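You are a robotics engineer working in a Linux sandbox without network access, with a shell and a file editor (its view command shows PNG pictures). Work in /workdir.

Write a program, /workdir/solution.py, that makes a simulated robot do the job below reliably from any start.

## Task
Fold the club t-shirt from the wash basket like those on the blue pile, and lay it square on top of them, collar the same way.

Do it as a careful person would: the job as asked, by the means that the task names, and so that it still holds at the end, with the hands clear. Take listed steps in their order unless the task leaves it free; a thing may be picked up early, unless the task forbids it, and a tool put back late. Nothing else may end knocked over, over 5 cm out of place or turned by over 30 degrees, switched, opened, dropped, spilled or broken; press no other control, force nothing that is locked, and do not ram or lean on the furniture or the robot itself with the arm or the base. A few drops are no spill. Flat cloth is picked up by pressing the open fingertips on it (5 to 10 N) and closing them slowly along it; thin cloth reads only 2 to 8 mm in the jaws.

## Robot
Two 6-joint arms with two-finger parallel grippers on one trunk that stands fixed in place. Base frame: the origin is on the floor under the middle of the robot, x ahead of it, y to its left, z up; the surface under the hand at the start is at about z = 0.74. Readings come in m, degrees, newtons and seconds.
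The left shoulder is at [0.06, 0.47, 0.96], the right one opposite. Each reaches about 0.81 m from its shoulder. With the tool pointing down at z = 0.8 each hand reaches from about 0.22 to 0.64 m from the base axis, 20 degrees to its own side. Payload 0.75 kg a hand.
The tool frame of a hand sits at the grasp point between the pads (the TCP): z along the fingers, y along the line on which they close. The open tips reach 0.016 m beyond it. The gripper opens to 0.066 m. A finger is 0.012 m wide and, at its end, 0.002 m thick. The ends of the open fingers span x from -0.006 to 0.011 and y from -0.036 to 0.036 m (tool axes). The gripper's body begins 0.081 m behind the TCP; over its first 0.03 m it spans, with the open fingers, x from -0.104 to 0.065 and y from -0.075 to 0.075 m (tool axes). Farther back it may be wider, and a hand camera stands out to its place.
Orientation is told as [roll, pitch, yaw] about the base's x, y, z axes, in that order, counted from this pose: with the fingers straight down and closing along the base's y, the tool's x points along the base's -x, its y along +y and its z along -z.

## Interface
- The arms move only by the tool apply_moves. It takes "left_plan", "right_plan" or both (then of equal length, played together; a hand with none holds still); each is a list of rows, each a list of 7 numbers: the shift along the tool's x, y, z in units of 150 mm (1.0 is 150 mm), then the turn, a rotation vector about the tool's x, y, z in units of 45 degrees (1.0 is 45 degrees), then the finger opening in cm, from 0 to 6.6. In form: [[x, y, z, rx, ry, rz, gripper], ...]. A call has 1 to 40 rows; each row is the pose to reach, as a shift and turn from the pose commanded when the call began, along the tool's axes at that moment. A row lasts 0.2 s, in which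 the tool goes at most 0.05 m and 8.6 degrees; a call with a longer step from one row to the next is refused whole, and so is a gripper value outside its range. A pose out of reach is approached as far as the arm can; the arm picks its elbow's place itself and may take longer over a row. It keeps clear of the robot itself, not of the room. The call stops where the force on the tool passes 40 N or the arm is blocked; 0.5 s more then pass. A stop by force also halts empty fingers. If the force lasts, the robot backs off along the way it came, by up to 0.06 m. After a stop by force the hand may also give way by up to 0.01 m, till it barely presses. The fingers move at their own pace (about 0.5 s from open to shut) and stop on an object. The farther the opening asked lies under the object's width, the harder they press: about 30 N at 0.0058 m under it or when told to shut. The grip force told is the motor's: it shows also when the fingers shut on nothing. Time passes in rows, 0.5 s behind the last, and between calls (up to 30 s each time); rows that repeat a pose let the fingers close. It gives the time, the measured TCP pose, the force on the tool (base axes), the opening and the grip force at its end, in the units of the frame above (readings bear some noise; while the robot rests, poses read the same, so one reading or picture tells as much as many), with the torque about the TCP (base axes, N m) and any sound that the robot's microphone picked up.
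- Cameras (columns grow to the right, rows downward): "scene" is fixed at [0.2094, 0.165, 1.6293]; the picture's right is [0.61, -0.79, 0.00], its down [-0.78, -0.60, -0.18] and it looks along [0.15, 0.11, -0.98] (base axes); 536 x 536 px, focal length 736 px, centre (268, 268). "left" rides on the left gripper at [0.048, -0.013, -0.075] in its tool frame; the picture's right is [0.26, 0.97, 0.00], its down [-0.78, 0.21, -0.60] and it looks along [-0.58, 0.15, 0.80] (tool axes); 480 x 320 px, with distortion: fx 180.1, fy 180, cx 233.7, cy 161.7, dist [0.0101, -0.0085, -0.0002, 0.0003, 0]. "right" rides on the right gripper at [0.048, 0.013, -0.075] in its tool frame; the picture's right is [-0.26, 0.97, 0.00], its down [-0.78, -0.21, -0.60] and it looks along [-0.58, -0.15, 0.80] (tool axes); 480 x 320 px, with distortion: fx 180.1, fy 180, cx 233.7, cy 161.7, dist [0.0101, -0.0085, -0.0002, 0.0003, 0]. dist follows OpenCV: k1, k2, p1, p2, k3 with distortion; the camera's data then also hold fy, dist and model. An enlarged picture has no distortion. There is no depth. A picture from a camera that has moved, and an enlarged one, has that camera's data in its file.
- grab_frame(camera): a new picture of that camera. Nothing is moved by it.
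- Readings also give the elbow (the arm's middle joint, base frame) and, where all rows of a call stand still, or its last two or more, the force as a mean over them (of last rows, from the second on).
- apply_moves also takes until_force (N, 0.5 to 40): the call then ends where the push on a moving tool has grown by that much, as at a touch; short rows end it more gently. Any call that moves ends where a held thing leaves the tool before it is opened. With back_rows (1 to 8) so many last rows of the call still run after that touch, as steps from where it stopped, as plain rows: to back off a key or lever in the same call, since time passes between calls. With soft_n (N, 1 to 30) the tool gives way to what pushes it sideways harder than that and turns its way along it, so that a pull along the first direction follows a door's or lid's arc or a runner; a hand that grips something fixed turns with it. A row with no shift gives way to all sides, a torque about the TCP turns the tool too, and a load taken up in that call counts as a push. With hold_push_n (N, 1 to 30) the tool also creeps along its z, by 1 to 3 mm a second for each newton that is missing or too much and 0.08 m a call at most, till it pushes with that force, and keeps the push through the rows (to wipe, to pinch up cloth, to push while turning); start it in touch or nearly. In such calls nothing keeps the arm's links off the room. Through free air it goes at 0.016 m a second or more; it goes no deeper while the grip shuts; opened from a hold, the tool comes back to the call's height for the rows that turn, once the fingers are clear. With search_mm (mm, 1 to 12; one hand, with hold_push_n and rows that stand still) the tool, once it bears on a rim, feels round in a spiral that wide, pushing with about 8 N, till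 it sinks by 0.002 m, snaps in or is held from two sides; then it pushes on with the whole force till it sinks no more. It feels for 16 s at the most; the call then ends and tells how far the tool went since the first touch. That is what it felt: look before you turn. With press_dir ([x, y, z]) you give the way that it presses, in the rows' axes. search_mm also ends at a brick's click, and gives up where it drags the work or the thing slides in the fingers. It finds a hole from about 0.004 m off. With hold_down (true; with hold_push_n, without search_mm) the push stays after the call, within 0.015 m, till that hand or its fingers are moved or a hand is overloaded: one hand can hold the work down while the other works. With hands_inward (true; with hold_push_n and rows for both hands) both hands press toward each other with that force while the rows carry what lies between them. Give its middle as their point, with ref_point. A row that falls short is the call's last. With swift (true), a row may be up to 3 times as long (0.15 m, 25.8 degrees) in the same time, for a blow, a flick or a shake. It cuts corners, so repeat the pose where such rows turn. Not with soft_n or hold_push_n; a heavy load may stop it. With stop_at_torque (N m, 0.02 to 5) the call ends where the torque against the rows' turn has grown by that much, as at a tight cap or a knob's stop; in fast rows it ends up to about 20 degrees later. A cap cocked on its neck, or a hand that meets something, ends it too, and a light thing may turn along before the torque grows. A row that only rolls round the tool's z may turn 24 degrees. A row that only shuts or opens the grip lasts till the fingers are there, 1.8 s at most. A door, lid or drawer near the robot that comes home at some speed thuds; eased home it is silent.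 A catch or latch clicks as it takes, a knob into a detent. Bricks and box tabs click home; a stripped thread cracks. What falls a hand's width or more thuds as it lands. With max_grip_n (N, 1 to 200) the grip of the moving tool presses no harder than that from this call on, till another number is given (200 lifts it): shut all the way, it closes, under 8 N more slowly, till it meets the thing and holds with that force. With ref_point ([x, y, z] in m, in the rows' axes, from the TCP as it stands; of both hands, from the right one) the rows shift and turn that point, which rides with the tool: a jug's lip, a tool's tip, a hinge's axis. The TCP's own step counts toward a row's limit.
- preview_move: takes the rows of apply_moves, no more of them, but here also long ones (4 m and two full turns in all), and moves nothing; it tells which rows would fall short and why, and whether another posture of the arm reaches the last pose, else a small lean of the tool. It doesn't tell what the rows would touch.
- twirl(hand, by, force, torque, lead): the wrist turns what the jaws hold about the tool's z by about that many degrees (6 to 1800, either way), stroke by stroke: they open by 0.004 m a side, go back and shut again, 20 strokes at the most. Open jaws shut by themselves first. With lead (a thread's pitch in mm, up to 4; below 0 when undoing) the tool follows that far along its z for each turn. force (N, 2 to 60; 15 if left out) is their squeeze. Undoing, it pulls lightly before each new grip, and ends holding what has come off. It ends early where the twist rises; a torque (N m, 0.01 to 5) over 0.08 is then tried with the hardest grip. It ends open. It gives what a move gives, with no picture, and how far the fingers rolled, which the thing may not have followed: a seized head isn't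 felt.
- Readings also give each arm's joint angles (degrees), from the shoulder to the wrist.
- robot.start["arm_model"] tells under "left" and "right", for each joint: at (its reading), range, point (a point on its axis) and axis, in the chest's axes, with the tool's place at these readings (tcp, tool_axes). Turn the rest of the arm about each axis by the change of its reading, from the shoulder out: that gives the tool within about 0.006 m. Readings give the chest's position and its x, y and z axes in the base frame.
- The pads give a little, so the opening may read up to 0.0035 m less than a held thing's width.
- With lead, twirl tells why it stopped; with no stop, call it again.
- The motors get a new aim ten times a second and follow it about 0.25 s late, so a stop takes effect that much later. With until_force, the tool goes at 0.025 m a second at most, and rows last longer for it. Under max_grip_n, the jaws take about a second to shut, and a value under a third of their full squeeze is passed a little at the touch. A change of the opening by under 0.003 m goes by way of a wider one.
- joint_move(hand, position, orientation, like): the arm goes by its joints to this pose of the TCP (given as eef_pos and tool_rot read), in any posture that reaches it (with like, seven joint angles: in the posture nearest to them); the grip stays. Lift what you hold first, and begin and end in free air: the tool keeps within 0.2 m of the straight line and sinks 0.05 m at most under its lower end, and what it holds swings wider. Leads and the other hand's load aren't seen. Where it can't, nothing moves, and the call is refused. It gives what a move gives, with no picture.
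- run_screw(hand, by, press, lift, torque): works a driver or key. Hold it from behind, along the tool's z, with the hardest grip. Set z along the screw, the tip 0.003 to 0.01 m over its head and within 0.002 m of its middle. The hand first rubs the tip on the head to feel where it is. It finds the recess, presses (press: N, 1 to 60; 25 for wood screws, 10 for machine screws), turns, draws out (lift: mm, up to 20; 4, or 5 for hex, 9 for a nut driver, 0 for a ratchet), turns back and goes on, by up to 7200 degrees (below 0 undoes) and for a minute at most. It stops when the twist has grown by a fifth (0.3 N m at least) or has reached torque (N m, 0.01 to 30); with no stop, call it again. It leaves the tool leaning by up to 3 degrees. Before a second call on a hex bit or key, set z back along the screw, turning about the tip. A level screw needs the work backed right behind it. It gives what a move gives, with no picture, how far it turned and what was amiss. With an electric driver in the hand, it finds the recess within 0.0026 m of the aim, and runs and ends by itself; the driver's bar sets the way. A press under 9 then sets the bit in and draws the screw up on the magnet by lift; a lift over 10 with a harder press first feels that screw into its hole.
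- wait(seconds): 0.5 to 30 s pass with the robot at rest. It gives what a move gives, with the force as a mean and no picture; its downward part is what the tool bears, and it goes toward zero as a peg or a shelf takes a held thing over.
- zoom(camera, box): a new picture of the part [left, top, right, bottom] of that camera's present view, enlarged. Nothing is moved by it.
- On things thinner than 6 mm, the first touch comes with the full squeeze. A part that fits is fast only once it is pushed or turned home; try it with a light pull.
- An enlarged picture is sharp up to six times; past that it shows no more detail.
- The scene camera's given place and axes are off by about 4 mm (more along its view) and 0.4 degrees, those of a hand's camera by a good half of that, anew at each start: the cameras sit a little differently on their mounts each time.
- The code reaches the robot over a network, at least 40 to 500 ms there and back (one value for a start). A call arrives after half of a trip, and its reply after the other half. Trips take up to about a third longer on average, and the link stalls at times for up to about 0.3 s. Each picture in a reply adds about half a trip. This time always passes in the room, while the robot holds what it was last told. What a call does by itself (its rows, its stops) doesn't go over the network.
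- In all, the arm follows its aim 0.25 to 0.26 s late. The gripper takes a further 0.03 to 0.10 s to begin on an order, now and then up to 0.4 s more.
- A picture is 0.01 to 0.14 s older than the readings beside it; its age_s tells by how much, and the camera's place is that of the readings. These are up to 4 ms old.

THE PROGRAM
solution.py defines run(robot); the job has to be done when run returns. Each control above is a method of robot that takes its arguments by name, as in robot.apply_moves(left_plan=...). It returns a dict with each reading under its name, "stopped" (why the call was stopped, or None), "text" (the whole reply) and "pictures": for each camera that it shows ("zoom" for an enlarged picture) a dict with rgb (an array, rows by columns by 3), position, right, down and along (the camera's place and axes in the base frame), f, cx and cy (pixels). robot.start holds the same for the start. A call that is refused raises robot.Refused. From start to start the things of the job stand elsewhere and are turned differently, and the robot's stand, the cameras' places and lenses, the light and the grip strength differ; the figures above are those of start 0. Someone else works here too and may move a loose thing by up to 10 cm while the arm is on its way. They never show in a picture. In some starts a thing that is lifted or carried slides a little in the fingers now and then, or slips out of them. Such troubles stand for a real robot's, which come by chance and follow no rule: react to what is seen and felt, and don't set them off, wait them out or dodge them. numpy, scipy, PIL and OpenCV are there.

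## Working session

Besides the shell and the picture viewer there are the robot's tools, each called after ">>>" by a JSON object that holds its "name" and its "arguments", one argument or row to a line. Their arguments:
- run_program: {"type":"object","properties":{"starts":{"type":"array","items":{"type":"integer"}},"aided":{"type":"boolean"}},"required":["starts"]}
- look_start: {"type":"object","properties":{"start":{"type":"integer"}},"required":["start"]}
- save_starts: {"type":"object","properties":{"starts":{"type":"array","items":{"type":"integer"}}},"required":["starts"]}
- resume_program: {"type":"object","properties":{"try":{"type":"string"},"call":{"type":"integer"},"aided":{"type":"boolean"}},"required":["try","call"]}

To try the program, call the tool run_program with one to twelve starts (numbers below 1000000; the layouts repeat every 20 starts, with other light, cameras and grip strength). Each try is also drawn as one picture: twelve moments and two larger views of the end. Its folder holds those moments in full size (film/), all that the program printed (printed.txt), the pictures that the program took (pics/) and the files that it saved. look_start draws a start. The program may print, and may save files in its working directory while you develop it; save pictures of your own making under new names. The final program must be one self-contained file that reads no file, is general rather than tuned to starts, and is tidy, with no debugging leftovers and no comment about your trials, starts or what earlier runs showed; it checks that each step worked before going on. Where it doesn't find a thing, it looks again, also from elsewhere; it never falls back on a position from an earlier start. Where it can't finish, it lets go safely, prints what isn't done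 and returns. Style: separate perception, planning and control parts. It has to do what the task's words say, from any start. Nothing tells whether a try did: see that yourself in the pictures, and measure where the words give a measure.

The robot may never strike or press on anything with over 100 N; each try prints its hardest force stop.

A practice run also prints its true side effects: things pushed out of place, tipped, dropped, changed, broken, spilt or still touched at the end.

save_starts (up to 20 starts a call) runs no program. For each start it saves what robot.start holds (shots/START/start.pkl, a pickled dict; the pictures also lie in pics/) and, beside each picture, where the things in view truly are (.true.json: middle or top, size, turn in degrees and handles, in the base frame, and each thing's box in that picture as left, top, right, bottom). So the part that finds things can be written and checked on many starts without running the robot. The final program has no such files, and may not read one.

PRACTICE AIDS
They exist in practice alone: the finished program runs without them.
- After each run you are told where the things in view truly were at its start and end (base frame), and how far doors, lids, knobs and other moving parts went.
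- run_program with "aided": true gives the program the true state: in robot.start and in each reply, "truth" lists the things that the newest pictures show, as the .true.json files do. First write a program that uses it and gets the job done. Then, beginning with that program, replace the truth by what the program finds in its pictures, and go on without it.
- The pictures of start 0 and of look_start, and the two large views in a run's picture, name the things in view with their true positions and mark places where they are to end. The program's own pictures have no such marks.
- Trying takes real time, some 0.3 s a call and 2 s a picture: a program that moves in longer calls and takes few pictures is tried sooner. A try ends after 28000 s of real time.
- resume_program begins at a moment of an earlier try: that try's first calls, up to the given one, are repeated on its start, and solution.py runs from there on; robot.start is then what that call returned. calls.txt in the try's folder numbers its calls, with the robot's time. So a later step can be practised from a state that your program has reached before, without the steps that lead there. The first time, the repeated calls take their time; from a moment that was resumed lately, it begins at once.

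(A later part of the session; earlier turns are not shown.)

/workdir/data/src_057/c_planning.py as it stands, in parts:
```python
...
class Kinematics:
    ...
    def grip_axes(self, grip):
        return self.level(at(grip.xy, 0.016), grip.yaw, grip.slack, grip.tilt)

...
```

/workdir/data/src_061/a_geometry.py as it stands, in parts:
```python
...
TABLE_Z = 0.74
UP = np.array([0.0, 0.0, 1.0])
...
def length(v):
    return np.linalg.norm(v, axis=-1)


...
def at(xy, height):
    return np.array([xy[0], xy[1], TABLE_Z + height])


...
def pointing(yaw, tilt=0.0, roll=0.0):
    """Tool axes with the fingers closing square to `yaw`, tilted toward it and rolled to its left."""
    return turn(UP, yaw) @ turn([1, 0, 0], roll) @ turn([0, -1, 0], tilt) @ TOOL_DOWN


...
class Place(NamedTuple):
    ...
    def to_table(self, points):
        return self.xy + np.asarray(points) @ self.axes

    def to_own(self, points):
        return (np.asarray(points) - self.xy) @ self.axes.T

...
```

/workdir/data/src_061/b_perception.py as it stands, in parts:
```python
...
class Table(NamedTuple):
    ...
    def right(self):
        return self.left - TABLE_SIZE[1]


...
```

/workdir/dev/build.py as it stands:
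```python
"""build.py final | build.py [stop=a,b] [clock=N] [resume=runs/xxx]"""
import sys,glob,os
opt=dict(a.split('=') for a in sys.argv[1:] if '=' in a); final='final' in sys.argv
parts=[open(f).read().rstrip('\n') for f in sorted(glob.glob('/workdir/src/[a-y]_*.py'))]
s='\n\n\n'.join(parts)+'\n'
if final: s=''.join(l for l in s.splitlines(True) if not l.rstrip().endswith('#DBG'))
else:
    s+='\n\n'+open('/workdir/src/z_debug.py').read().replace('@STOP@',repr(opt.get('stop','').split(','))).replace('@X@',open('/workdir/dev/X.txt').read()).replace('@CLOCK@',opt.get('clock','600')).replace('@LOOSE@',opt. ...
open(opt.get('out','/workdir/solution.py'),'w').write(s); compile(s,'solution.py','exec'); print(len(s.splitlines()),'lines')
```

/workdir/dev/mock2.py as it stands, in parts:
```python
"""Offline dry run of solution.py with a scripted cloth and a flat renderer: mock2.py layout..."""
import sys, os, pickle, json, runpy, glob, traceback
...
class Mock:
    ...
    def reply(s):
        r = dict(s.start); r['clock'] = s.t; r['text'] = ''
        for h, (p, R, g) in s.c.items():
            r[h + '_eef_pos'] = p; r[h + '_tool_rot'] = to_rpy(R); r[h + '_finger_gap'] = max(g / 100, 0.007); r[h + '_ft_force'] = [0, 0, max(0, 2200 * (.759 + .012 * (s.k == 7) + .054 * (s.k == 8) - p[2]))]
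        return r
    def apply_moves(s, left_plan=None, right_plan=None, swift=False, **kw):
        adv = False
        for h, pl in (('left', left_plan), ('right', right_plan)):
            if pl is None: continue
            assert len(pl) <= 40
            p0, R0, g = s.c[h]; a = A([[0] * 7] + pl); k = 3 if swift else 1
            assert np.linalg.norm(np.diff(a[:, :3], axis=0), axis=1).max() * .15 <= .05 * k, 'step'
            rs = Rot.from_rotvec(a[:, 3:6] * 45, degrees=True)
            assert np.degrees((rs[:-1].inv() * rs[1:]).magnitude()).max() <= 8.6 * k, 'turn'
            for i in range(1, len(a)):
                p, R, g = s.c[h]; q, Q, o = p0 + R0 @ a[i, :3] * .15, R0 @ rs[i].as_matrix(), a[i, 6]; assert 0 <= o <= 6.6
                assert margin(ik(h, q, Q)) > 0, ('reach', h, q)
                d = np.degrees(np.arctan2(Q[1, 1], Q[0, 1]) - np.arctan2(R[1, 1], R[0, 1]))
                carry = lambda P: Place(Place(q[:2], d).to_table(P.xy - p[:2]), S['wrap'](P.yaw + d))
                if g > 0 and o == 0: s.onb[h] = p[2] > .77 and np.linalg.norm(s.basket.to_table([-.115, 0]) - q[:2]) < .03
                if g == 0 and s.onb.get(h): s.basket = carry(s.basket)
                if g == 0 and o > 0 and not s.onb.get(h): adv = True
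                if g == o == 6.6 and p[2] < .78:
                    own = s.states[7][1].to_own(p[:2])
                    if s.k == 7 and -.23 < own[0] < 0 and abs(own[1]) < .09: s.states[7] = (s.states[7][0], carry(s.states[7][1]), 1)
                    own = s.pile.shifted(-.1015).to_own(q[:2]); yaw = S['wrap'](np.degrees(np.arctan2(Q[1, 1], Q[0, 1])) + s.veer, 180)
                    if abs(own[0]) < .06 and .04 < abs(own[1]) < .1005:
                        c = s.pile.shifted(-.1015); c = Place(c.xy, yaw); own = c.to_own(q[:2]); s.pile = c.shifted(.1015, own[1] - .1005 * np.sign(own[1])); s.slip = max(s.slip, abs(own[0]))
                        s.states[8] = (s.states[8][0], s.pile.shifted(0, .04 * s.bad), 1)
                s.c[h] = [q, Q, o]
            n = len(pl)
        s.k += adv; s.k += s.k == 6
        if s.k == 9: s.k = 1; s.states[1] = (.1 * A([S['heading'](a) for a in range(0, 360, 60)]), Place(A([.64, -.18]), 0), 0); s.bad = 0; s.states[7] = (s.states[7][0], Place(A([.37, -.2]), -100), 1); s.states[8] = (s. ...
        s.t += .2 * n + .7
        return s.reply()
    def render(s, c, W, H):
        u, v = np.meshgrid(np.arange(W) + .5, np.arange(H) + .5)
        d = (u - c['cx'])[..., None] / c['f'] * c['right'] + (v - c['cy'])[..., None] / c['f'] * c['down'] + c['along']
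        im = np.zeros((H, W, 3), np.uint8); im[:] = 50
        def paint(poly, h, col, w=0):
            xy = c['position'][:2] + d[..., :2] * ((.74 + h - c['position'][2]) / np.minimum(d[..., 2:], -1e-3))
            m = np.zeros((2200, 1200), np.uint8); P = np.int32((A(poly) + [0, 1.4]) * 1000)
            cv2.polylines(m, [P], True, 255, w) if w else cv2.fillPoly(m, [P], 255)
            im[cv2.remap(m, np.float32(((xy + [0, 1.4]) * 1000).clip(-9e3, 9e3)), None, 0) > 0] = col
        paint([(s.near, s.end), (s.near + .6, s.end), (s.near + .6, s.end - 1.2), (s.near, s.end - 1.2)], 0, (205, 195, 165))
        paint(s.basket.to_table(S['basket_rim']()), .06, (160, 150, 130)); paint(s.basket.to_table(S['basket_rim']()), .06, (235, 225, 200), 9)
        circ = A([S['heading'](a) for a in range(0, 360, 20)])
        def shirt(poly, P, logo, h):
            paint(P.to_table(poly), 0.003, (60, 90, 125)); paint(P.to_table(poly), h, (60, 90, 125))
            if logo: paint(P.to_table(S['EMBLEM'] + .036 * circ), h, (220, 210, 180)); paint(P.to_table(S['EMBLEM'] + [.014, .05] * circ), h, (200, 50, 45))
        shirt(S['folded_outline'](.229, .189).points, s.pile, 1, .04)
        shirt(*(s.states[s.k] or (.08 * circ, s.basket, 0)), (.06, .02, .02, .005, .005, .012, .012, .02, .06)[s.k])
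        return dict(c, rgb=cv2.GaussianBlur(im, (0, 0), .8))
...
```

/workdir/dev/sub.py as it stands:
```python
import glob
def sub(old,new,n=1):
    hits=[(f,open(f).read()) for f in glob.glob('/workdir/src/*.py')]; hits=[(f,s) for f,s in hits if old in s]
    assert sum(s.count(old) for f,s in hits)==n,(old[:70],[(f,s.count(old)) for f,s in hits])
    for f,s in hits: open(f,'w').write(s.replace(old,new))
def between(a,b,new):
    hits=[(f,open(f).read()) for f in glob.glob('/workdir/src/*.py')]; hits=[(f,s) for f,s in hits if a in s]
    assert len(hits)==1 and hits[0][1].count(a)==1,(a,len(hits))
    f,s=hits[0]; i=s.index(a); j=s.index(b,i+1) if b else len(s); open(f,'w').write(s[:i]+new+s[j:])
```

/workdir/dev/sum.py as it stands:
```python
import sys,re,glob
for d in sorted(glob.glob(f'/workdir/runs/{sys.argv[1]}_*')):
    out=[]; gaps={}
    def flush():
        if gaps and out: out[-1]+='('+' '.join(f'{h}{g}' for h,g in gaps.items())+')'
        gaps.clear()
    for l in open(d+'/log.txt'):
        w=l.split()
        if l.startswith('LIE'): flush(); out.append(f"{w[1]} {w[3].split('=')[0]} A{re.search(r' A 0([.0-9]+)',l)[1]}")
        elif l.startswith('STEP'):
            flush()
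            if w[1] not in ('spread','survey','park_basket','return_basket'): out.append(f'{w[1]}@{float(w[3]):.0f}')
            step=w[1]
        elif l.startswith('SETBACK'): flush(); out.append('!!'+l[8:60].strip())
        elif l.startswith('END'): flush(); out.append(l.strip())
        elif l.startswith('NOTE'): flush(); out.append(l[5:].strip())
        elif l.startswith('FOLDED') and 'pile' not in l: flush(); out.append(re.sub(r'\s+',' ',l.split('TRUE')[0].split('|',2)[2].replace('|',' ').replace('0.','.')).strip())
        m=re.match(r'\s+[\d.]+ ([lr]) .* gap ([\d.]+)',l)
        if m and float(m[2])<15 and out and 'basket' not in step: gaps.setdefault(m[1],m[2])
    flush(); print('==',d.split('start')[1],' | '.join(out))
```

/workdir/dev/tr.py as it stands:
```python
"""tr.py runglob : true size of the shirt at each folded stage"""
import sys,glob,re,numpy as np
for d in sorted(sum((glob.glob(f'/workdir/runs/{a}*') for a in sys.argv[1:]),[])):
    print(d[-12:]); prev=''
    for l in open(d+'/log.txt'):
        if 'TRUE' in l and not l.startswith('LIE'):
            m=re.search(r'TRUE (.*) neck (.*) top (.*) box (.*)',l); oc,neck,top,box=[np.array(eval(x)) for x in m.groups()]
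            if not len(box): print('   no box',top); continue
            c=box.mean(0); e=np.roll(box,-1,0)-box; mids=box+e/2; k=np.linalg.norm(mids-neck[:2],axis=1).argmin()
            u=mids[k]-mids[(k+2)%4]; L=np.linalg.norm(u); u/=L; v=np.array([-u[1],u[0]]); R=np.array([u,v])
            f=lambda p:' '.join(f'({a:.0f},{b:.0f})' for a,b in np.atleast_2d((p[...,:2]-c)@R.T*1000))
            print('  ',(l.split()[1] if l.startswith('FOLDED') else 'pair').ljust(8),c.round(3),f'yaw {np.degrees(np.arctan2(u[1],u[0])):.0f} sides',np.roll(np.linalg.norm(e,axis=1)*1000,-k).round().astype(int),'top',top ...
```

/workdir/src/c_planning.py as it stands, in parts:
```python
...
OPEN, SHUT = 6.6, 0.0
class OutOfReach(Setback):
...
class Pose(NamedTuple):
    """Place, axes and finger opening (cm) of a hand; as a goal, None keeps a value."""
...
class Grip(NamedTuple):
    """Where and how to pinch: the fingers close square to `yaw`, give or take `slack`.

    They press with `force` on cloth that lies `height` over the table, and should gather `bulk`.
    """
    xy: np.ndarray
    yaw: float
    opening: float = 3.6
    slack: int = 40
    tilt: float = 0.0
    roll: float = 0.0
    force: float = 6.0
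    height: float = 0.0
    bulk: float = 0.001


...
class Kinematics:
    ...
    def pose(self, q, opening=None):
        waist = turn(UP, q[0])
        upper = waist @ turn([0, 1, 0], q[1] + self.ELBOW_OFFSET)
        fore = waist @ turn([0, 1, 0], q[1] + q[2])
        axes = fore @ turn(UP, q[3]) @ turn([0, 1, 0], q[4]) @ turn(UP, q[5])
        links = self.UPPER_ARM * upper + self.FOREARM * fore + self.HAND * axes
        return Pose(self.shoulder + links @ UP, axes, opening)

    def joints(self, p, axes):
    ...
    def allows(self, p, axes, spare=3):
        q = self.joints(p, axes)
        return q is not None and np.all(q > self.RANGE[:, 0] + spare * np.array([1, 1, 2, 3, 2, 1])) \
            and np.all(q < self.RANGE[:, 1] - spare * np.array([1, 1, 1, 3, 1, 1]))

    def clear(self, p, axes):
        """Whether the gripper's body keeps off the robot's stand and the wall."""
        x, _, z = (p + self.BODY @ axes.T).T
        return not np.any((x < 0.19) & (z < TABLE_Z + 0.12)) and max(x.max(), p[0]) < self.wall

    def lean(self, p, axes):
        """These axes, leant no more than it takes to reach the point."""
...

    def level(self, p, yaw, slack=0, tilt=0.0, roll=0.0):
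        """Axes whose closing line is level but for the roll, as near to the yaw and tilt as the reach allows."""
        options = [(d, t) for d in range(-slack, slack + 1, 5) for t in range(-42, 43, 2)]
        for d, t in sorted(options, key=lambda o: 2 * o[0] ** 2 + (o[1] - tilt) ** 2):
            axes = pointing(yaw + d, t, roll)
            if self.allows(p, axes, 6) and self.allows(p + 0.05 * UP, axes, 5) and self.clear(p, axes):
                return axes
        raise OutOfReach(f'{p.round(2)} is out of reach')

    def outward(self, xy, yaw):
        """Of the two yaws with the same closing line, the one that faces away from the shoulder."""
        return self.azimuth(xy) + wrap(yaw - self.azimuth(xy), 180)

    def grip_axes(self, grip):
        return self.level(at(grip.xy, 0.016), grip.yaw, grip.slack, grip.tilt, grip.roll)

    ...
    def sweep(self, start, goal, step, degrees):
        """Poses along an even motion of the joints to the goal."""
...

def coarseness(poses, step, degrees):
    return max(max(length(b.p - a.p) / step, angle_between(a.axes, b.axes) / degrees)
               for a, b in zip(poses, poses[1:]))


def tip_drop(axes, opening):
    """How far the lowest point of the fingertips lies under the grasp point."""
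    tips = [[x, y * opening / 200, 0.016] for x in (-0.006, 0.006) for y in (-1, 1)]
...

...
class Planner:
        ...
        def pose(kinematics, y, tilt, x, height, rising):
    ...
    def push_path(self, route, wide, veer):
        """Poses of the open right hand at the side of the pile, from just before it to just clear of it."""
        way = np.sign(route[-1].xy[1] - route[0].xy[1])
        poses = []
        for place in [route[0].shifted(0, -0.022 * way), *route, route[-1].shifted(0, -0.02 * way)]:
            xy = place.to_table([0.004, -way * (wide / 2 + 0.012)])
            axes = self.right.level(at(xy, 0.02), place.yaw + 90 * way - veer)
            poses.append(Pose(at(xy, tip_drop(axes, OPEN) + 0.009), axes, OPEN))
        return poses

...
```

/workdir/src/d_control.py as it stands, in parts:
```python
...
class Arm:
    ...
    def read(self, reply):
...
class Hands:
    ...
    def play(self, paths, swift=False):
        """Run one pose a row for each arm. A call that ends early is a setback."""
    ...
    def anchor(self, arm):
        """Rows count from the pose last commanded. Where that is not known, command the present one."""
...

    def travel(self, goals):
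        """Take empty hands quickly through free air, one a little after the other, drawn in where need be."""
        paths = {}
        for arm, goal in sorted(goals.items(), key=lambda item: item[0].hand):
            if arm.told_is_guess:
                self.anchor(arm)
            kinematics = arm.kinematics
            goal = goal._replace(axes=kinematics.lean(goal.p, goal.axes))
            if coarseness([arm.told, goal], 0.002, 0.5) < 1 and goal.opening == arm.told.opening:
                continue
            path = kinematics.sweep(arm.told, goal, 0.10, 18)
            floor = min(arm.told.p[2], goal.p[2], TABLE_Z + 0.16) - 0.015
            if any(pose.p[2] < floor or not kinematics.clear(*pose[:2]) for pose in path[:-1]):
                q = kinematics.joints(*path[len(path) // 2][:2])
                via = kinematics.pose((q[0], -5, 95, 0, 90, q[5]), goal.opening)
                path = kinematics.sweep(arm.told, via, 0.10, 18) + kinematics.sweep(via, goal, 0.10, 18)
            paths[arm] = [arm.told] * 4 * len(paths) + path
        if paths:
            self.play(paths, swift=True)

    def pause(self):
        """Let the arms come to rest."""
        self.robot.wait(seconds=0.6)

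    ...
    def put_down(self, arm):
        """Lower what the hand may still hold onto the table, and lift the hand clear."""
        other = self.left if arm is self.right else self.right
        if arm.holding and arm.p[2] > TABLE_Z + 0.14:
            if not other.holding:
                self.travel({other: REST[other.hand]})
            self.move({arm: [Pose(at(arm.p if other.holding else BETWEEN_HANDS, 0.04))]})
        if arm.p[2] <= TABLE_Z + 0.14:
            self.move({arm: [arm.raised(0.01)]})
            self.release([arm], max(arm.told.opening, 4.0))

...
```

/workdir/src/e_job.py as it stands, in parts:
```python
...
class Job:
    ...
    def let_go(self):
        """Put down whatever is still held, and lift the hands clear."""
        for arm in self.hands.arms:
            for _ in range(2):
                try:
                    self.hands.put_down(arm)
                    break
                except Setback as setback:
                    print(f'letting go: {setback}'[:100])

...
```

```bash
cd /workdir/dev && cat > /tmp/e.py <<'EOF'
from sub import *
sub("""            xy = place.to_table([0.004, -way * (wide / 2 + 0.012)])
            axes = self.right.level(at(xy, 0.02), place.yaw + 90 * way - veer)
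            poses.append(Pose(at(xy, tip_drop(axes, OPEN) + 0.009), axes, OPEN))
""", """            xy = place.to_table([0, -way * (wide / 2 + 0.012)])
            axes = self.right.upright(at(xy, 0.025), place.yaw + 90 * way - veer)
            poses.append(Pose(at(xy, tip_drop(axes, OPEN) + 0.008), axes, OPEN))
""")
between("    def level(self, p, yaw", "    def outward(self", '''    def _first_usable(self, p, angles):
        for axes in (pointing(*option) for option in angles):
            if self.allows(p, axes, 6) and self.allows(p + 0.05 * UP, axes, 5) and self.clear(p, axes):
                return axes
        raise OutOfReach(f'{p.round(2)} is out of reach')

    def level(self, p, yaw, slack=0, tilt=0.0):
        """Axes whose closing line is level, as near to the yaw and tilt as the reach allows."""
        options = [(yaw + d, t) for d in range(-slack, slack + 1, 5) for t in range(-42, 43, 2)]
        return self._first_usable(p, sorted(options, key=lambda o: 2 * (o[0] - yaw) ** 2 + (o[1] - tilt) ** 2))

    def upright(self, p, yaw):
        """Axes of that yaw whose fingers lean as little as the reach allows."""
        options = [(yaw, tilt, roll) for tilt in range(-42, 43, 2) for roll in range(-16, 17, 4)]
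        return self._first_usable(p, sorted(options, key=lambda o: o[1] ** 2 + 2 * o[2] ** 2))

''')
sub("grip.slack, grip.tilt, grip.roll)", "grip.slack, grip.tilt)")
sub("    roll: float = 0.0\n", "")
s=open('mock2.py').read()
s=s.replace("+ .012 * (s.k == 7) + .054 * (s.k == 8)", "+ .012 * (s.k == 7 and abs(s.states[7][1].to_own(p[:2]) + [.11, 0]).max() < .12) + .054 * (s.k == 8 and abs(s.pile.to_own(p[:2])[1]) < .09)").replace("s.near + .6,","s.near + .604,")
open('mock2.py','w').write(s)
EOF
PYTHONPATH=. python3 /tmp/e.py; cd ..; python3 dev/build.py clock=900 && (VEER=5 BAD=1 python3 -W ignore dev/mock2.py 0 & python3 -W ignore dev/mock2.py 12 3; wait) && grep -E "STEP|NOTE|SETB|PILE seen" /tmp/mock12/log.txt | cut -c1-100 | tail -42
```

```text
1962 lines
0 state 8 time 785 basket [0.001 0.001] pile [-0.     0.028] 1 slip 0.017
12 state 8 time 398 basket [0.007 0.004] pile [0.002 0.018] 1 slip 0.009
3 state 8 time 392 basket [ 0.005 -0.001] pile [0.001 0.024] 1 slip 0.009
STEP spread at 102.0
STEP halve at 126.59999999999998
NOTE fine
STEP stage at 144.8
NOTE fine
STEP stage at 160.60000000000002
NOTE fine
STEP fetch_pile at 165.4
PILE seen [ 0.431 -0.897] 0.6 
PILE seen [ 0.408 -0.697] -0.1 
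NOTE push err [17 -8] -5.1
PILE seen [ 0.375 -0.516] 3.7 
NOTE push err [  7 -31] -1.3
PILE seen [ 0.367 -0.299] -0.5 
NOTE push err [  4 -15] -0.5
PILE seen [ 0.366 -0.196] -0.1 
NOTE push err [  1 -21] -0.1
PILE seen [ 0.366 -0.071] -0.3 
NOTE push err [  1 -21] -0.3
PILE seen [ 0.366 -0.065] 0.2 
STEP stack at 275.7999999999997
NOTE rel [286  14] -0.4
PILE seen [ 0.366 -0.065] 0.3 
STEP inspect at 290.6999999999997
NOTE fine
STEP return_pile at 295.6999999999997
PILE seen [ 0.364 -0.066] 0.2 
PILE seen [ 0.386 -0.247] 0.7 
NOTE push err [-18  22] -4.9
PILE seen [ 0.418 -0.439] 3.0 
NOTE push err [-8 20] -1.5
PILE seen [ 0.425 -0.632] -0.0 
NOTE push err [-4 35] -0.6
PILE seen [ 0.428 -0.74 ] 0.3 
NOTE push err [-1 23] -0.3
PILE seen [ 0.431 -0.878] 0.5 
NOTE push err [ 1 16] -0.1
STEP inspect at 379.10000000000014
NOTE fine
STEP tidy_up at 380.0000000000001
STEP return_basket at 380.0000000000001
STEP return_basket at 394.60000000000014
```

```bash
cd /workdir
python3 dev/build.py clock=200 loose=2 resume=runs/057_start223 stop=tidy_up
```

```text
1962 lines
```

>>> {"name": "resume_program", "arguments": {
  "try": "057_start223",
  "call": 100,
  "aided": true
}}

```text
start 223: the program ran to its end; ended at 223 s after 131 calls; force stops 1, the hardest at 42 N; side effects: none; picture: runs/062_start223/film.png
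truly, at the start (base frame, m): blue club t-shirt middle [0.437, -0.105, 0.776], its own corners (two of the hem, then the upper outer ends) [[0.398, -0.122, 0.746], [0.435, -0.076, 0.745], [0.45, -0.014, 0.745], [0.449, -0.165, 0.745]], the middle of its top edge [0.478, -0.055, 0.769], 20% lying open; wash basket middle [0.429, -0.099, 0.77], turned -118.0 degrees
truly, at the end (base frame, m): blue club t-shirt middle [0.366, -0.22, 0.747], its own corners (two of the hem, then the upper outer ends) [[0.418, -0.008, 0.742], [0.39, 0.0, 0.742], [0.408, -0.347, 0.751], [0.294, -0.307, 0.741]], the middle of its top edge [0.332, -0.412, 0.742], 50% lying open
halve: stopped in row 13 (right hand): the force on the tool passed its limit at 42 N (the readings 
letting go: stopped in row 5 (left hand): the arm was blocked (hand on the other arm); the commanded
looking: a pose was out of reach
looking: a pose was out of reach
looking: a pose was out of reach
looking: a pose was out of reach
looking: a pose was out of reach
halve: the shirt is not in sight
looking: a pose was out of reach
looking: a pose was out of reach
looking: a pose was out of reach
looking: a pose was out of reach
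looking: a pose was out of reach
halve: the shirt is not in sight
looking: a pose was out of reach
looking: a pose was out of reach
looking: a pose was out of reach
looking: a pose was out of reach
looking: a pose was out of reach
halve: the shirt is not in sight
looking: a pose was out of reach
looking: a pose was out of reach
looking: a pose was out of reach
looking: a pose was out of reach
looking: a pose was out of reach
halve: the shirt is not in sight
looking: a pose was out of reach
looking: a pose was out of reach
looking: a pose was out of reach
looking: a pose was out of reach
looking: a pose was out of reach
halve: the shirt is not in sight
looking: a pose was out of reach
looking: a pose was out of reach
looking: a pose was out of reach
looking: a pose was out of reach
looking: a pose was out of reach
halve: the shirt is not in sight
looking: a pose was out of reach
looking: a pose was out of reach
looking: a pose was out of reach
looking: a pose was out of reach
looking: a pose was out of reach
halve: the shirt is not in sight
looking: a pose was out of reach
looking: a pose was out of reach
looking: a pose was out of reach
looking: a pose was out of reach
looking: a pose was out of reach
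halve: the shirt is not in sight
```

```bash
cd /workdir; head -50 runs/062_start223/log.txt | cut -c1-420; tail -35 runs/062_start223/calls.txt | head -16 | cut -c1-200
```

```text
resumed 171.1 171.1 fold_across
STEP halve at 171.1
ANCHOR left 171.9 None [ -2.   4. -11.] 1.334548374288144
ANCHOR right 172.7 None [-6. -2. -7.] 1.4678104044712694
  176.2 l [0.25 0.6  1.07] e[ 1 -1 -3] F[2 1 0] tilt 0 gap 36.1 q[-34 -24 112   0  92  -5] t3
  176.2 r [ 0.109 -0.275  1.459] e[-1  5 -3] F[ 0  0 -2] tilt 61 gap 66.0 q[ 80 -19  33  -3 106 142] t3
register [ 3.1 -0.8 -1.7] own [2.3 1.6 2.2] {'near': (98, 0.0, 0.001), 'left': (134, 0.0, 0.001), 'far': (118, -0.0, 0.001)} [-0.019  0.     0.013]
FOLDED |strip [ 0.366 -0.213] -100.1|L 0.438 W 0.173 b 0.004 d 0.011|em [ 1 -4] 2 wr 0.0 TRUE [[0.418, -0.008, 0.742], [0.39, 0.0, 0.742], [0.408, -0.347, 0.751], [0.294, -0.307, 0.741]] neck [0.332, -0.412, 0.742] top 0.761 box [[0.414, -0.42], [0.475, -0.005], [0.327, 0.015], [0.252, -0.393]]
NOTE fine
  181.2 l [ 0.331 -0.023  0.874] e[  9  41 -80] F[ 0  0 -1] tilt 19 gap 50.1 q[ 65  45  74 -22  60  68] t3
  181.2 r [ 0.465 -0.046  0.873] e[-64  59  88] F[-1  0 -2] tilt 9 gap 49.8 q[55 48 35 -1 89 61] t3
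TEXT ["left joints allow a turn about the tool's z of: [240.0, -100.0]", "right joints allow a turn about the tool's z of: [110.0, -230.0]", 'stops so far: 1, the hardest at 42 N', 'stopped in row 13 (right hand): the force on the tool passed its limit at 42 N (the readings are from after the stop); the commanded pose is now the measured one']
SETBACK stopped in row 13 (right hand): the force on the tool passed its limit at 42 N (the readings are from after the stop); the commanded pose is now the measured one
  182.0 l [0.341 0.018 0.804] e[ 0  1 -2] F[ 1 -2 -2] tilt 19 gap 50.1 q[ 65  44  74 -22  61  68] t1
  183.8 l [0.341 0.018 0.924] e[ -6  18 -81] F[ 1 -1  1] tilt 18 gap 50.1 q[ 64  43  68 -18  75  62] t2
TEXT ["left joints allow a turn about the tool's z of: [230.0, -110.0]", 'stops so far: 2, the hardest at 42 N', 'stopped in row 5 (left hand): the arm was blocked (hand on the other arm); the commanded pose is now the measured one']
  184.6 l [0.335 0.035 0.853] e[ -1   4 -10] F[-1 -1  0] tilt 18 gap 50.1 q[ 64  43  68 -18  76  62] t1
  186.1 l [0.335 0.035 0.973] e[ -7  18 -71] F[  1   4 -30] tilt 18 gap 50.1 q[ 64  42  58 -16  94  55] t1
STEP halve at 186.1
ANCHOR refused it found no way there; nothing moved
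ANCHOR right 187.1 None [ 3. -3.  2.] 0.473317159235878
  188.3 l [0.25 0.6  1.07] e[  84 -553 -159] F[  6  -8 -14] tilt 21 gap 36.1 q[ 64  42  56 -17  94  55] t1
  188.3 r [ 0.109 -0.275  1.459] e[ 312  275 -402] F[ 0  0 12] tilt 19 gap 49.9 q[53 42 28 -2 91 61] t1
TEXT ['left hand out of reach, approached as far as the arm can: row 1 (row 1: the arm would meet the other arm; short by 0.095 m and 5.0 degrees)', "left joints allow a turn about the tool's z of: [230.0, -120.0]", "right joints allow a turn about the tool's z of: [60.0, 0.0]", 'stops so far: 2, the hardest at 42 N']
ANCHOR refused it found no way there; nothing moved
ANCHOR right 189.3 None [ 1.  0. -4.] 0.3162277298902611
  190.0 l [0.25 0.6  1.07] e[  86 -554 -154] F[  7 -14  -9] tilt 21 gap 36.1 q[ 64  42  56 -17  94  55] t1
  190.0 r [ 0.248 -0.292  1.466] e[ 173  291 -404] F[-1 -3  5] tilt 19 gap 49.8 q[53 45 21 -2 96 61] t1
TEXT ['left hand out of reach, approached as far as the arm can: row 1 (row 1: the arm would meet the other arm; short by 0.094 m and 6.0 degrees)', "left joints allow a turn about the tool's z of: [230.0, -120.0]", "right joints allow a turn about the tool's z of: [70.0, 0.0]", 'stops so far: 2, the hardest at 42 N']
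ANCHOR refused it found no way there; nothing moved
ANCHOR refused it found no way there; nothing moved
  190.9 l [0.25 0.6  1.07] e[  86 -554 -154] F[  7 -12 -10] tilt 21 gap 36.1 q[ 64  42  56 -17  94  55] t1
  190.9 r [ 0.309 -0.4    1.466] e[ 112  400 -404] F[-1 -2  7] tilt 19 gap 49.7 q[53 45 21 -2 96 61] t1
TEXT ['left hand out of reach, approached as far as the arm can: row 1 (row 1: the arm would meet the other arm; short by 0.098 m and 6.0 degrees)', "left joints allow a turn about the tool's z of: [230.0, -120.0]", "right joints allow a turn about the tool's z of: [70.0, 0.0]", 'stops so far: 2, the hardest at 42 N']
ANCHOR refused it found no way there; nothing moved
ANCHOR refused it found no way there; nothing moved
  191.8 l [0.25 0.6  1.07] e[  86 -554 -154] F[  7 -13 -10] tilt 21 gap 36.1 q[ 64  42  56 -17  94  55] t1
  191.8 r [ 0.304 -0.556  1.466] e[ 117  556 -404] F[-2 -2  8] tilt 19 gap 49.7 q[53 45 21 -2 96 61] t1
TEXT ['left hand out of reach, approached as far as the arm can: row 1 (row 1: the arm would meet the other arm; short by 0.097 m and 6.0 degrees)', "left joints allow a turn about the tool's z of: [230.0, -120.0]", "right joints allow a turn about the tool's z of: [70.0, 0.0]", 'stops so far: 2, the hardest at 42 N']
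ANCHOR refused it found no way there; nothing moved
ANCHOR refused it found no way there; nothing moved
  192.6 l [0.25 0.6  1.07] e[  86 -554 -154] F[  7 -12 -10] tilt 21 gap 36.1 q[ 64  42  56 -17  94  55] t1
  192.6 r [ 0.216 -0.263  1.466] e[ 206  262 -403] F[-2 -1  7] tilt 19 gap 49.7 q[53 45 21 -2 96 61] t1
TEXT ['left hand out of reach, approached as far as the arm can: row 1 (row 1: the arm would meet the other arm; short by 0.099 m and 6.0 degrees)', "left joints allow a turn about the tool's z of: [230.0, -120.0]", "right joints allow a turn about the tool's z of: [70.0, 0.0]", 'stops so far: 2, the hardest at 42 N']
SETBACK the shirt is not in sight
STEP halve at 192.6
ANCHOR refused it found no way there; nothing moved
ANCHOR refused it found no way there; nothing moved
  193.6 l [0.25 0.6  1.07] e[  86 -554 -154] F[  7 -13 -11] tilt 21 gap 36.1 q[ 64  42  56 -17  94  55] t1
  193.6 r [ 0.109 -0.275  1.459] e[ 313  274 -395] F[-1 -2  7] tilt 19 gap 49.7 q[53 45 21 -2 96 61] t1
119 193.6 s apply_moves
120 194.5 s apply_moves
121 195.4 s apply_moves
122 196.2 s apply_moves
123 197.1 s apply_moves
124 198.1 s apply_moves
125 199.0 s apply_moves
126 199.9 s apply_moves
127 200.8 s apply_moves
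128 201.6 s apply_moves
129 202.5 s apply_moves
130 203.4 s apply_moves
131 204.2 s apply_moves
132 205.1 s apply_moves
133 206.0 s apply_moves
134 206.8 s apply_moves
```

```bash
cd /workdir/dev && cat > /tmp/e.py <<'EOF'
from sub import *
between("    def travel(self", "    def pause(self", '''    def travel(self, goals):
        """Take empty hands quickly through free air. Near each other they only draw in or reach out."""
        ends = [goals.get(arm, arm.told).p for arm in self.arms]
        crowded = length(self.left.p - self.right.p) < 0.28, length(ends[0] - ends[1]) < 0.28
        paths = {}
        for arm, goal in goals.items():
            if arm.told_is_guess:
                self.anchor(arm)
            if coarseness([arm.told, goal], 0.002, 0.5) > 1 or goal.opening != arm.told.opening:
                paths[arm] = arm.kinematics.flight(arm.told, goal, *crowded)
        if paths:
            self.play(paths, swift=True)

''')
sub('''

def coarseness(''', '''
    def flight(self, start, goal, draw_in_first, reach_out_last):
        """Poses for a swift way to the goal that is drawn in wherever it would get low or near a wall."""
        def drawn_in(pose):
            q = self.joints(pose.p, self.lean(*pose[:2]))
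            return self.pose((q[0], -5, 85, 0, 95, q[5]), goal.opening)

        goal = goal._replace(axes=self.lean(goal.p, goal.axes))
        poses = [start]
        for stop in [drawn_in(start)] * int(draw_in_first) + [drawn_in(goal)] * int(reach_out_last) + [goal]:
            leg = self.sweep(poses[-1], stop, 0.10, 18)
            floor = min(poses[-1].p[2], stop.p[2], TABLE_Z + 0.16) - 0.015
            if any(pose.p[2] < floor or not self.clear(*pose[:2]) for pose in leg[:-1]):
                via = drawn_in(leg[len(leg) // 2])
                leg = self.sweep(poses[-1], via, 0.10, 18) + self.sweep(via, stop, 0.10, 18)
            poses += leg
        return poses[1:]


def coarseness(''')
sub("""        if arm.p[2] <= TABLE_Z + 0.14:
""", """        if arm.p[2] < TABLE_Z + 0.27:
""")
sub("""        for arm in self.hands.arms:
            for _ in range(2):""", """        for arm in sorted(self.hands.arms, key=lambda arm: (arm.holding, -arm.p[2])):
            for _ in range(2):""")
EOF
PYTHONPATH=. python3 /tmp/e.py; cd ..; python3 - <<'EOF'
s=open('/workdir/dev/mock2.py').read()
s=s.replace("""        adv = False
""","""        adv = False; trk = {h: [s.c[h][:2]] for h in s.c}
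""").replace("                s.c[h] = [q, Q, o]\n","                s.c[h] = [q, Q, o]; trk[h].append((q, Q))\n")
s=s.replace("        s.k += adv;","""        HP = A([[0, y, z] for y in (-.03, .03) for z in (.01, -.04)] + [[x, y, z] for x, y in ((0, .07), (0, -.07), (-.1, 0), (-.05, 0), (.065, 0), (0, 0), (.03, .04), (.03, -.04), (-.03, .04), (-.03, -.04)) for z in (-.085, -.11)] + [[x, y, z] for x in (-.03, .03) for y in (-.03, .03) for z in (-.15, -.2)])
        for i in range(n + 1):
            P = [t[min(i, len(t) - 1)] for t in trk.values()]; a, b = [p + HP @ R.T for p, R in P]; d = np.linalg.norm(a[:, None] - b, axis=-1).min()
            if d < .055: print(f'  close {d:.3f} t {s.t:.0f} row {i} swift {swift}', P[0][0].round(2), P[1][0].round(2)); break
        s.k += adv;""")
open('/workdir/dev/mock2.py','w').write(s)
EOF
python3 dev/build.py clock=900 && python3 -W ignore dev/mock2.py 12; grep STEP /tmp/mock12/log.txt | tr '\n' ' '
```

```text
1972 lines
12 state 8 time 391 basket [0.007 0.004] pile [0.002 0.018] 1 slip 0.009
STEP survey at 0 STEP park_basket at 3.8000000000000003 STEP park_basket at 17.5 STEP spread at 21.4 STEP spread at 37.2 STEP spread at 57.80000000000001 STEP spread at 77.4 STEP spread at 98.8 STEP halve at 121.79999999999998 STEP stage at 139.0 STEP stage at 154.2 STEP fetch_pile at 158.99999999999997 STEP stack at 269.39999999999975 STEP inspect at 284.4999999999997 STEP return_pile at 289.2999999999997 STEP inspect at 372.70000000000016 STEP tidy_up at 373.60000000000014 STEP return_basket at 373.60000000000014 STEP return_basket at 388.20000000000016 
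```

```bash
cd /workdir && python3 dev/build.py clock=200 loose=2 resume=runs/057_start223 stop=tidy_up
```

```text
1972 lines
```

>>> {"name": "resume_program", "arguments": {
  "try": "057_start223",
  "call": 100,
  "aided": true
}}

```text
start 223: the program ran to its end; ended at 513 s after 341 calls; force stops 0; side effects: none; picture: runs/063_start223/film.png
truly, at the start (base frame, m): blue club t-shirt middle [0.437, -0.105, 0.776], its own corners (two of the hem, then the upper outer ends) [[0.398, -0.122, 0.746], [0.435, -0.076, 0.745], [0.45, -0.014, 0.745], [0.449, -0.165, 0.745]], the middle of its top edge [0.478, -0.055, 0.769], 20% lying open; wash basket middle [0.429, -0.099, 0.77], turned -118.0 degrees
truly, at the end (base frame, m): blue club t-shirt middle [0.368, -0.812, 0.794], its own corners (two of the hem, then the upper outer ends) [[0.445, -0.795, 0.79], [0.442, -0.835, 0.791], [0.416, -0.746, 0.801], [0.414, -0.857, 0.791]], the middle of its top edge [0.484, -0.805, 0.783], 27% lying open
```

```bash
cd /workdir; python3 dev/sum.py 063; python3 dev/tr.py 063; grep -E "PILE|   W |STEP|shift" runs/063_start223/log.txt | cut -c1-230; ls runs/063_start223 | grep png | tr '\n' ' '
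```

```text
== 223 halve@171 | L .438 W .173 b .004 d .010 em [ 1 -3] 2 wr .0 | fine(l4.2 r4.9) | halve@190 | L .430 W .174 b .005 d .013 em [-1 -4] -1 wr .0 | fine(l5.3 r6.6) | stage@212 | L .249 W .175 b .014 d .005 em [ 0 -4] 4 wr .0 | sticking out 1.1 | stage@228 | L .237 W .175 b .015 d .007 em [ 7 -4] 1 wr .0 | sticking out 1.1 | fetch_pile@234 | push err [-2  4] 4.8 | push err [ 13 -14] -1.3 | push err [ -6 -10] 0.0 | push err [ 9 -1] -1.8 | stack@314 | rel [280  32] -1.2 | stack@328 | rel [268  12] 7.1 | stack@343 | rel [269   6] 2.1(l5.5 r2.0) | inspect@366 | L .226 W .197 b .009 d .015 em [7 6] 5 wr 2.5 | wrong width 1.2, wrinkled 1.2, not square 0.9 | return_pile@372 | push err [0 3] 2.9 | push err [13 44] 2.4 | push err [ 5 39] -0.2 | push err [-2 34] 0.2 | push err [ 1 32] -0.2 | inspect@508 | L .226 W .188 b .002 d .009 em [ 5 -15] 2 wr 3.8 | collar off the middle 0.9, wrinkled 1.9 | tidy_up@510 | END 509.8 []
063_start223
   |strip   [ 0.367 -0.201] yaw -99 sides [164 419 149 415] top 0.761 neck (214,-0) H (-198,19) (-202,-10) S (138,64) (117,-55)
   |strip   [ 0.367 -0.141] yaw -103 sides [161 412 155 410] top 0.766 neck (208,2) H (-191,14) (-202,-11) S (133,67) (111,-52)
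   |packet  [ 0.397 -0.048] yaw -102 sides [162 227 169 221] top 0.776 neck (116,2) H (-73,1) (-81,-26) S (38,66) (19,-51)
   |packet  [ 0.634 -0.027] yaw -1 sides [161 227 170 221] top 0.776 neck (116,3) H (-73,2) (-79,-25) S (39,67) (20,-51)
   pair     [ 0.634 -0.027] yaw -1 sides [161 227 170 221] top 0.776 neck (116,3) H (-73,2) (-79,-25) S (39,67) (20,-51)
   pair     [ 0.624 -0.048] yaw 6 sides [167 219 171 227] top 0.776 neck (119,-1) H (-73,-1) (-79,-28) S (40,63) (22,-56)
   pair     [ 0.627 -0.056] yaw 2 sides [168 217 178 222] top 0.776 neck (116,-0) H (-74,2) (-82,-26) S (38,63) (20,-55)
   |top     [ 0.357 -0.042] yaw 3 sides [174 205 178 200] top 0.817 neck (106,2) H (68,14) (63,-26) S (42,64) (35,-47)
   pair     [ 0.357 -0.042] yaw 3 sides [174 205 178 200] top 0.817 neck (106,2) H (68,14) (63,-26) S (42,64) (35,-47)
   pair     [ 0.366 -0.232] yaw 6 sides [174 205 177 202] top 0.819 neck (107,1) H (69,14) (63,-27) S (43,63) (35,-47)
   pair     [ 0.379 -0.397] yaw 4 sides [174 206 177 202] top 0.82 neck (107,1) H (69,15) (64,-26) S (42,63) (35,-46)
   pair     [ 0.377 -0.583] yaw 2 sides [173 207 177 203] top 0.82 neck (107,1) H (70,14) (63,-26) S (43,64) (35,-47)
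   pair     [ 0.373 -0.679] yaw 3 sides [173 207 177 202] top 0.819 neck (107,1) H (69,13) (63,-27) S (43,63) (35,-47)
   pair     [ 0.377 -0.808] yaw 3 sides [174 207 177 203] top 0.819 neck (108,1) H (69,14) (63,-26) S (43,63) (35,-47)
   pair     [ 0.377 -0.81 ] yaw 3 sides [173 207 177 203] top 0.819 neck (108,1) H (70,13) (64,-27) S (42,64) (36,-47)
   pair     [ 0.377 -0.811] yaw 3 sides [173 207 177 202] top 0.819 neck (107,1) H (69,13) (64,-27) S (43,63) (36,-47)
   pair     [ 0.377 -0.812] yaw 3 sides [173 207 177 202] top 0.819 neck (107,1) H (69,13) (64,-27) S (43,64) (35,-47)
   pair     [ 0.377 -0.812] yaw 3 sides [173 207 177 202] top 0.819 neck (107,1) H (69,13) (64,-27) S (43,64) (35,-47)
   |top     [ 0.377 -0.812] yaw 3 sides [173 207 177 202] top 0.819 neck (107,1) H (69,13) (64,-27) S (43,64) (35,-47)
STEP halve at 171.1
shift left [-0.002 -0.   ] 0.009
shift right [-0.    -0.004] 0.0
STEP halve at 190.3
shift left [ 0.004 -0.   ] 0.015
shift right [ 0.002 -0.01 ] 0.002
STEP stage at 211.5
STEP stage at 228.0
PILE 
STEP fetch_pile at 234.0
PILE seen [ 0.383 -0.827] 1.2 
shift right [-0. -0.] 0.017
PILE seen [ 0.347 -0.632] 8.4 [0.383, -0.838, 0.771] 1 [0.381, -0.835, 0.75] -1
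shift right [-0.018 -0.014] 0.039
PILE seen [ 0.36  -0.452] -1.3 [0.344, -0.638, 0.771] 8 [0.349, -0.645, 0.75] 6
shift right [-0.01 -0.01] 0.036
PILE seen [ 0.344 -0.262] 0.0 [0.357, -0.455, 0.771] -2 [0.357, -0.468, 0.75] -3
shift right [-0.002 -0.008] 0.024
PILE seen [ 0.359 -0.051] -1.8 [0.349, -0.257, 0.771] -2 [0.349, -0.271, 0.75] -1
STEP stack at 313.8
PILE seen [ 0.357 -0.049] -1.6 [0.349, -0.257, 0.771] -2 [0.349, -0.271, 0.75] -1
STEP stack at 328.4
PILE seen [ 0.356 -0.053] -2.0 [0.349, -0.257, 0.771] -2 [0.349, -0.271, 0.75] -1
STEP stack at 343.3
PILE seen [ 0.359 -0.053] -2.1 [0.349, -0.257, 0.771] -2 [0.349, -0.271, 0.75] -1
shift left [-0.002 -0.006] 0.006
shift right [ 0.004 -0.002] 0.014
   W [[0.522, -0.053, 0.742], [0.517, -0.079, 0.741], [0.618, 0.015, 0.757], [0.607, -0.102, 0.741]] [0.695, -0.043, 0.742] [0.362, -0.048, 0.771] -4 [0.362, -0.065, 0.75] -2
   W [[0.49, -0.048, 0.742], [0.484, -0.073, 0.741], [0.534, 0.016, 0.766], [0.524, -0.097, 0.747]] [0.607, -0.039, 0.742] [0.362, -0.048, 0.771] -4 [0.362, -0.065, 0.75] -2
   W [[0.493, -0.036, 0.746], [0.496, -0.075, 0.75], [0.49, 0.017, 0.786], [0.485, -0.096, 0.778]] [0.545, -0.038, 0.742] [0.362, -0.048, 0.771] -4 [0.362, -0.065, 0.75] -2
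   W [[0.46, -0.027, 0.79], [0.455, -0.067, 0.792], [0.43, 0.023, 0.803], [0.429, -0.089, 0.791]] [0.488, -0.034, 0.763] [0.361, -0.048, 0.771] -3 [0.361, -0.065, 0.75] -2
   W [[0.425, -0.025, 0.791], [0.421, -0.065, 0.791], [0.395, 0.025, 0.802], [0.394, -0.086, 0.791]] [0.466, -0.033, 0.783] [0.361, -0.048, 0.771] -3 [0.361, -0.065, 0.75] -2
   W [[0.425, -0.025, 0.791], [0.421, -0.065, 0.791], [0.395, 0.023, 0.803], [0.393, -0.087, 0.791]] [0.463, -0.036, 0.783] [0.361, -0.048, 0.771] -3 [0.361, -0.065, 0.75] -2
STEP inspect at 366.3
PILE [0.361, -0.048, 0.771] -3 [0.361, -0.065, 0.75] -2
STEP return_pile at 372.1
PILE seen [ 0.359 -0.049] -1.8 [0.361, -0.048, 0.771] -3 [0.361, -0.065, 0.75] -2
shift right [-0.004 -0.012] 0.017
PILE seen [ 0.366 -0.24 ] 4.6 [0.361, -0.048, 0.771] -3 [0.361, -0.065, 0.75] -2
shift right [0.014 0.016] 0.059
PILE seen [ 0.386 -0.391] 4.0 [0.371, -0.233, 0.771] 0 [0.371, -0.226, 0.75] 0
shift right [-0.     0.012] 0.044
PILE seen [ 0.382 -0.569] 1.4 [0.383, -0.397, 0.771] -2 [0.383, -0.389, 0.75] -2
shift right [-0.006  0.014] 0.029
PILE seen [ 0.379 -0.664] 1.8 [0.381, -0.571, 0.75] -3 [0.382, -0.583, 0.771] -3
shift right [-0.008  0.016] 0.026
PILE seen [ 0.385 -0.794] 1.5 [0.376, -0.666, 0.75] -3 [0.377, -0.679, 0.771] -3
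shift right [-0.01   0.016] 0.02
PILE seen [ 0.384 -0.796] 1.6 [0.381, -0.796, 0.75] -3 [0.382, -0.808, 0.771] -3
shift right [-0.01   0.014] 0.019
PILE seen [ 0.384 -0.797] 1.5 [0.381, -0.798, 0.75] -3 [0.382, -0.81, 0.771] -3
shift right [-0.01   0.014] 0.017
PILE seen [ 0.384 -0.798] 1.7 [0.38, -0.799, 0.75] -3 [0.382, -0.811, 0.771] -3
shift right [-0.01   0.016] 0.019
PILE seen [ 0.386 -0.82 ] 1.8 [0.38, -0.8, 0.75] -3 [0.381, -0.811, 0.771] -3
STEP inspect at 507.6
PILE [0.38, -0.8, 0.75] -3 [0.381, -0.811, 0.771] -3
STEP tidy_up at 509.8
d001_strip.png d002_close.png d003_close.png d004_strip.png d005_close.png d006_close.png d007_packet.png d008_packet.png d009_pile.png d010_pair.png d011_close.png d012_pair.png d013_close.png d014_pair.png d015_close.png d016_pair.png d017_close.png d018_pair.png d019_pair.png d020_pair.png d021_pair.png d022_close.png d023_close.png d024_top.png d025_pair.png d026_close.png d027_pair.png d028_close.png d029_pair.png d030_close.png d031_pair.png d032_close.png d033_pair.png d034_close.png d035_pair.png d036_close.png d037_pair.png d038_close.png d039_pair.png d040_close.png d041_pair.png d042_close.png d043_pair.png d044_top.png film.png 
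```

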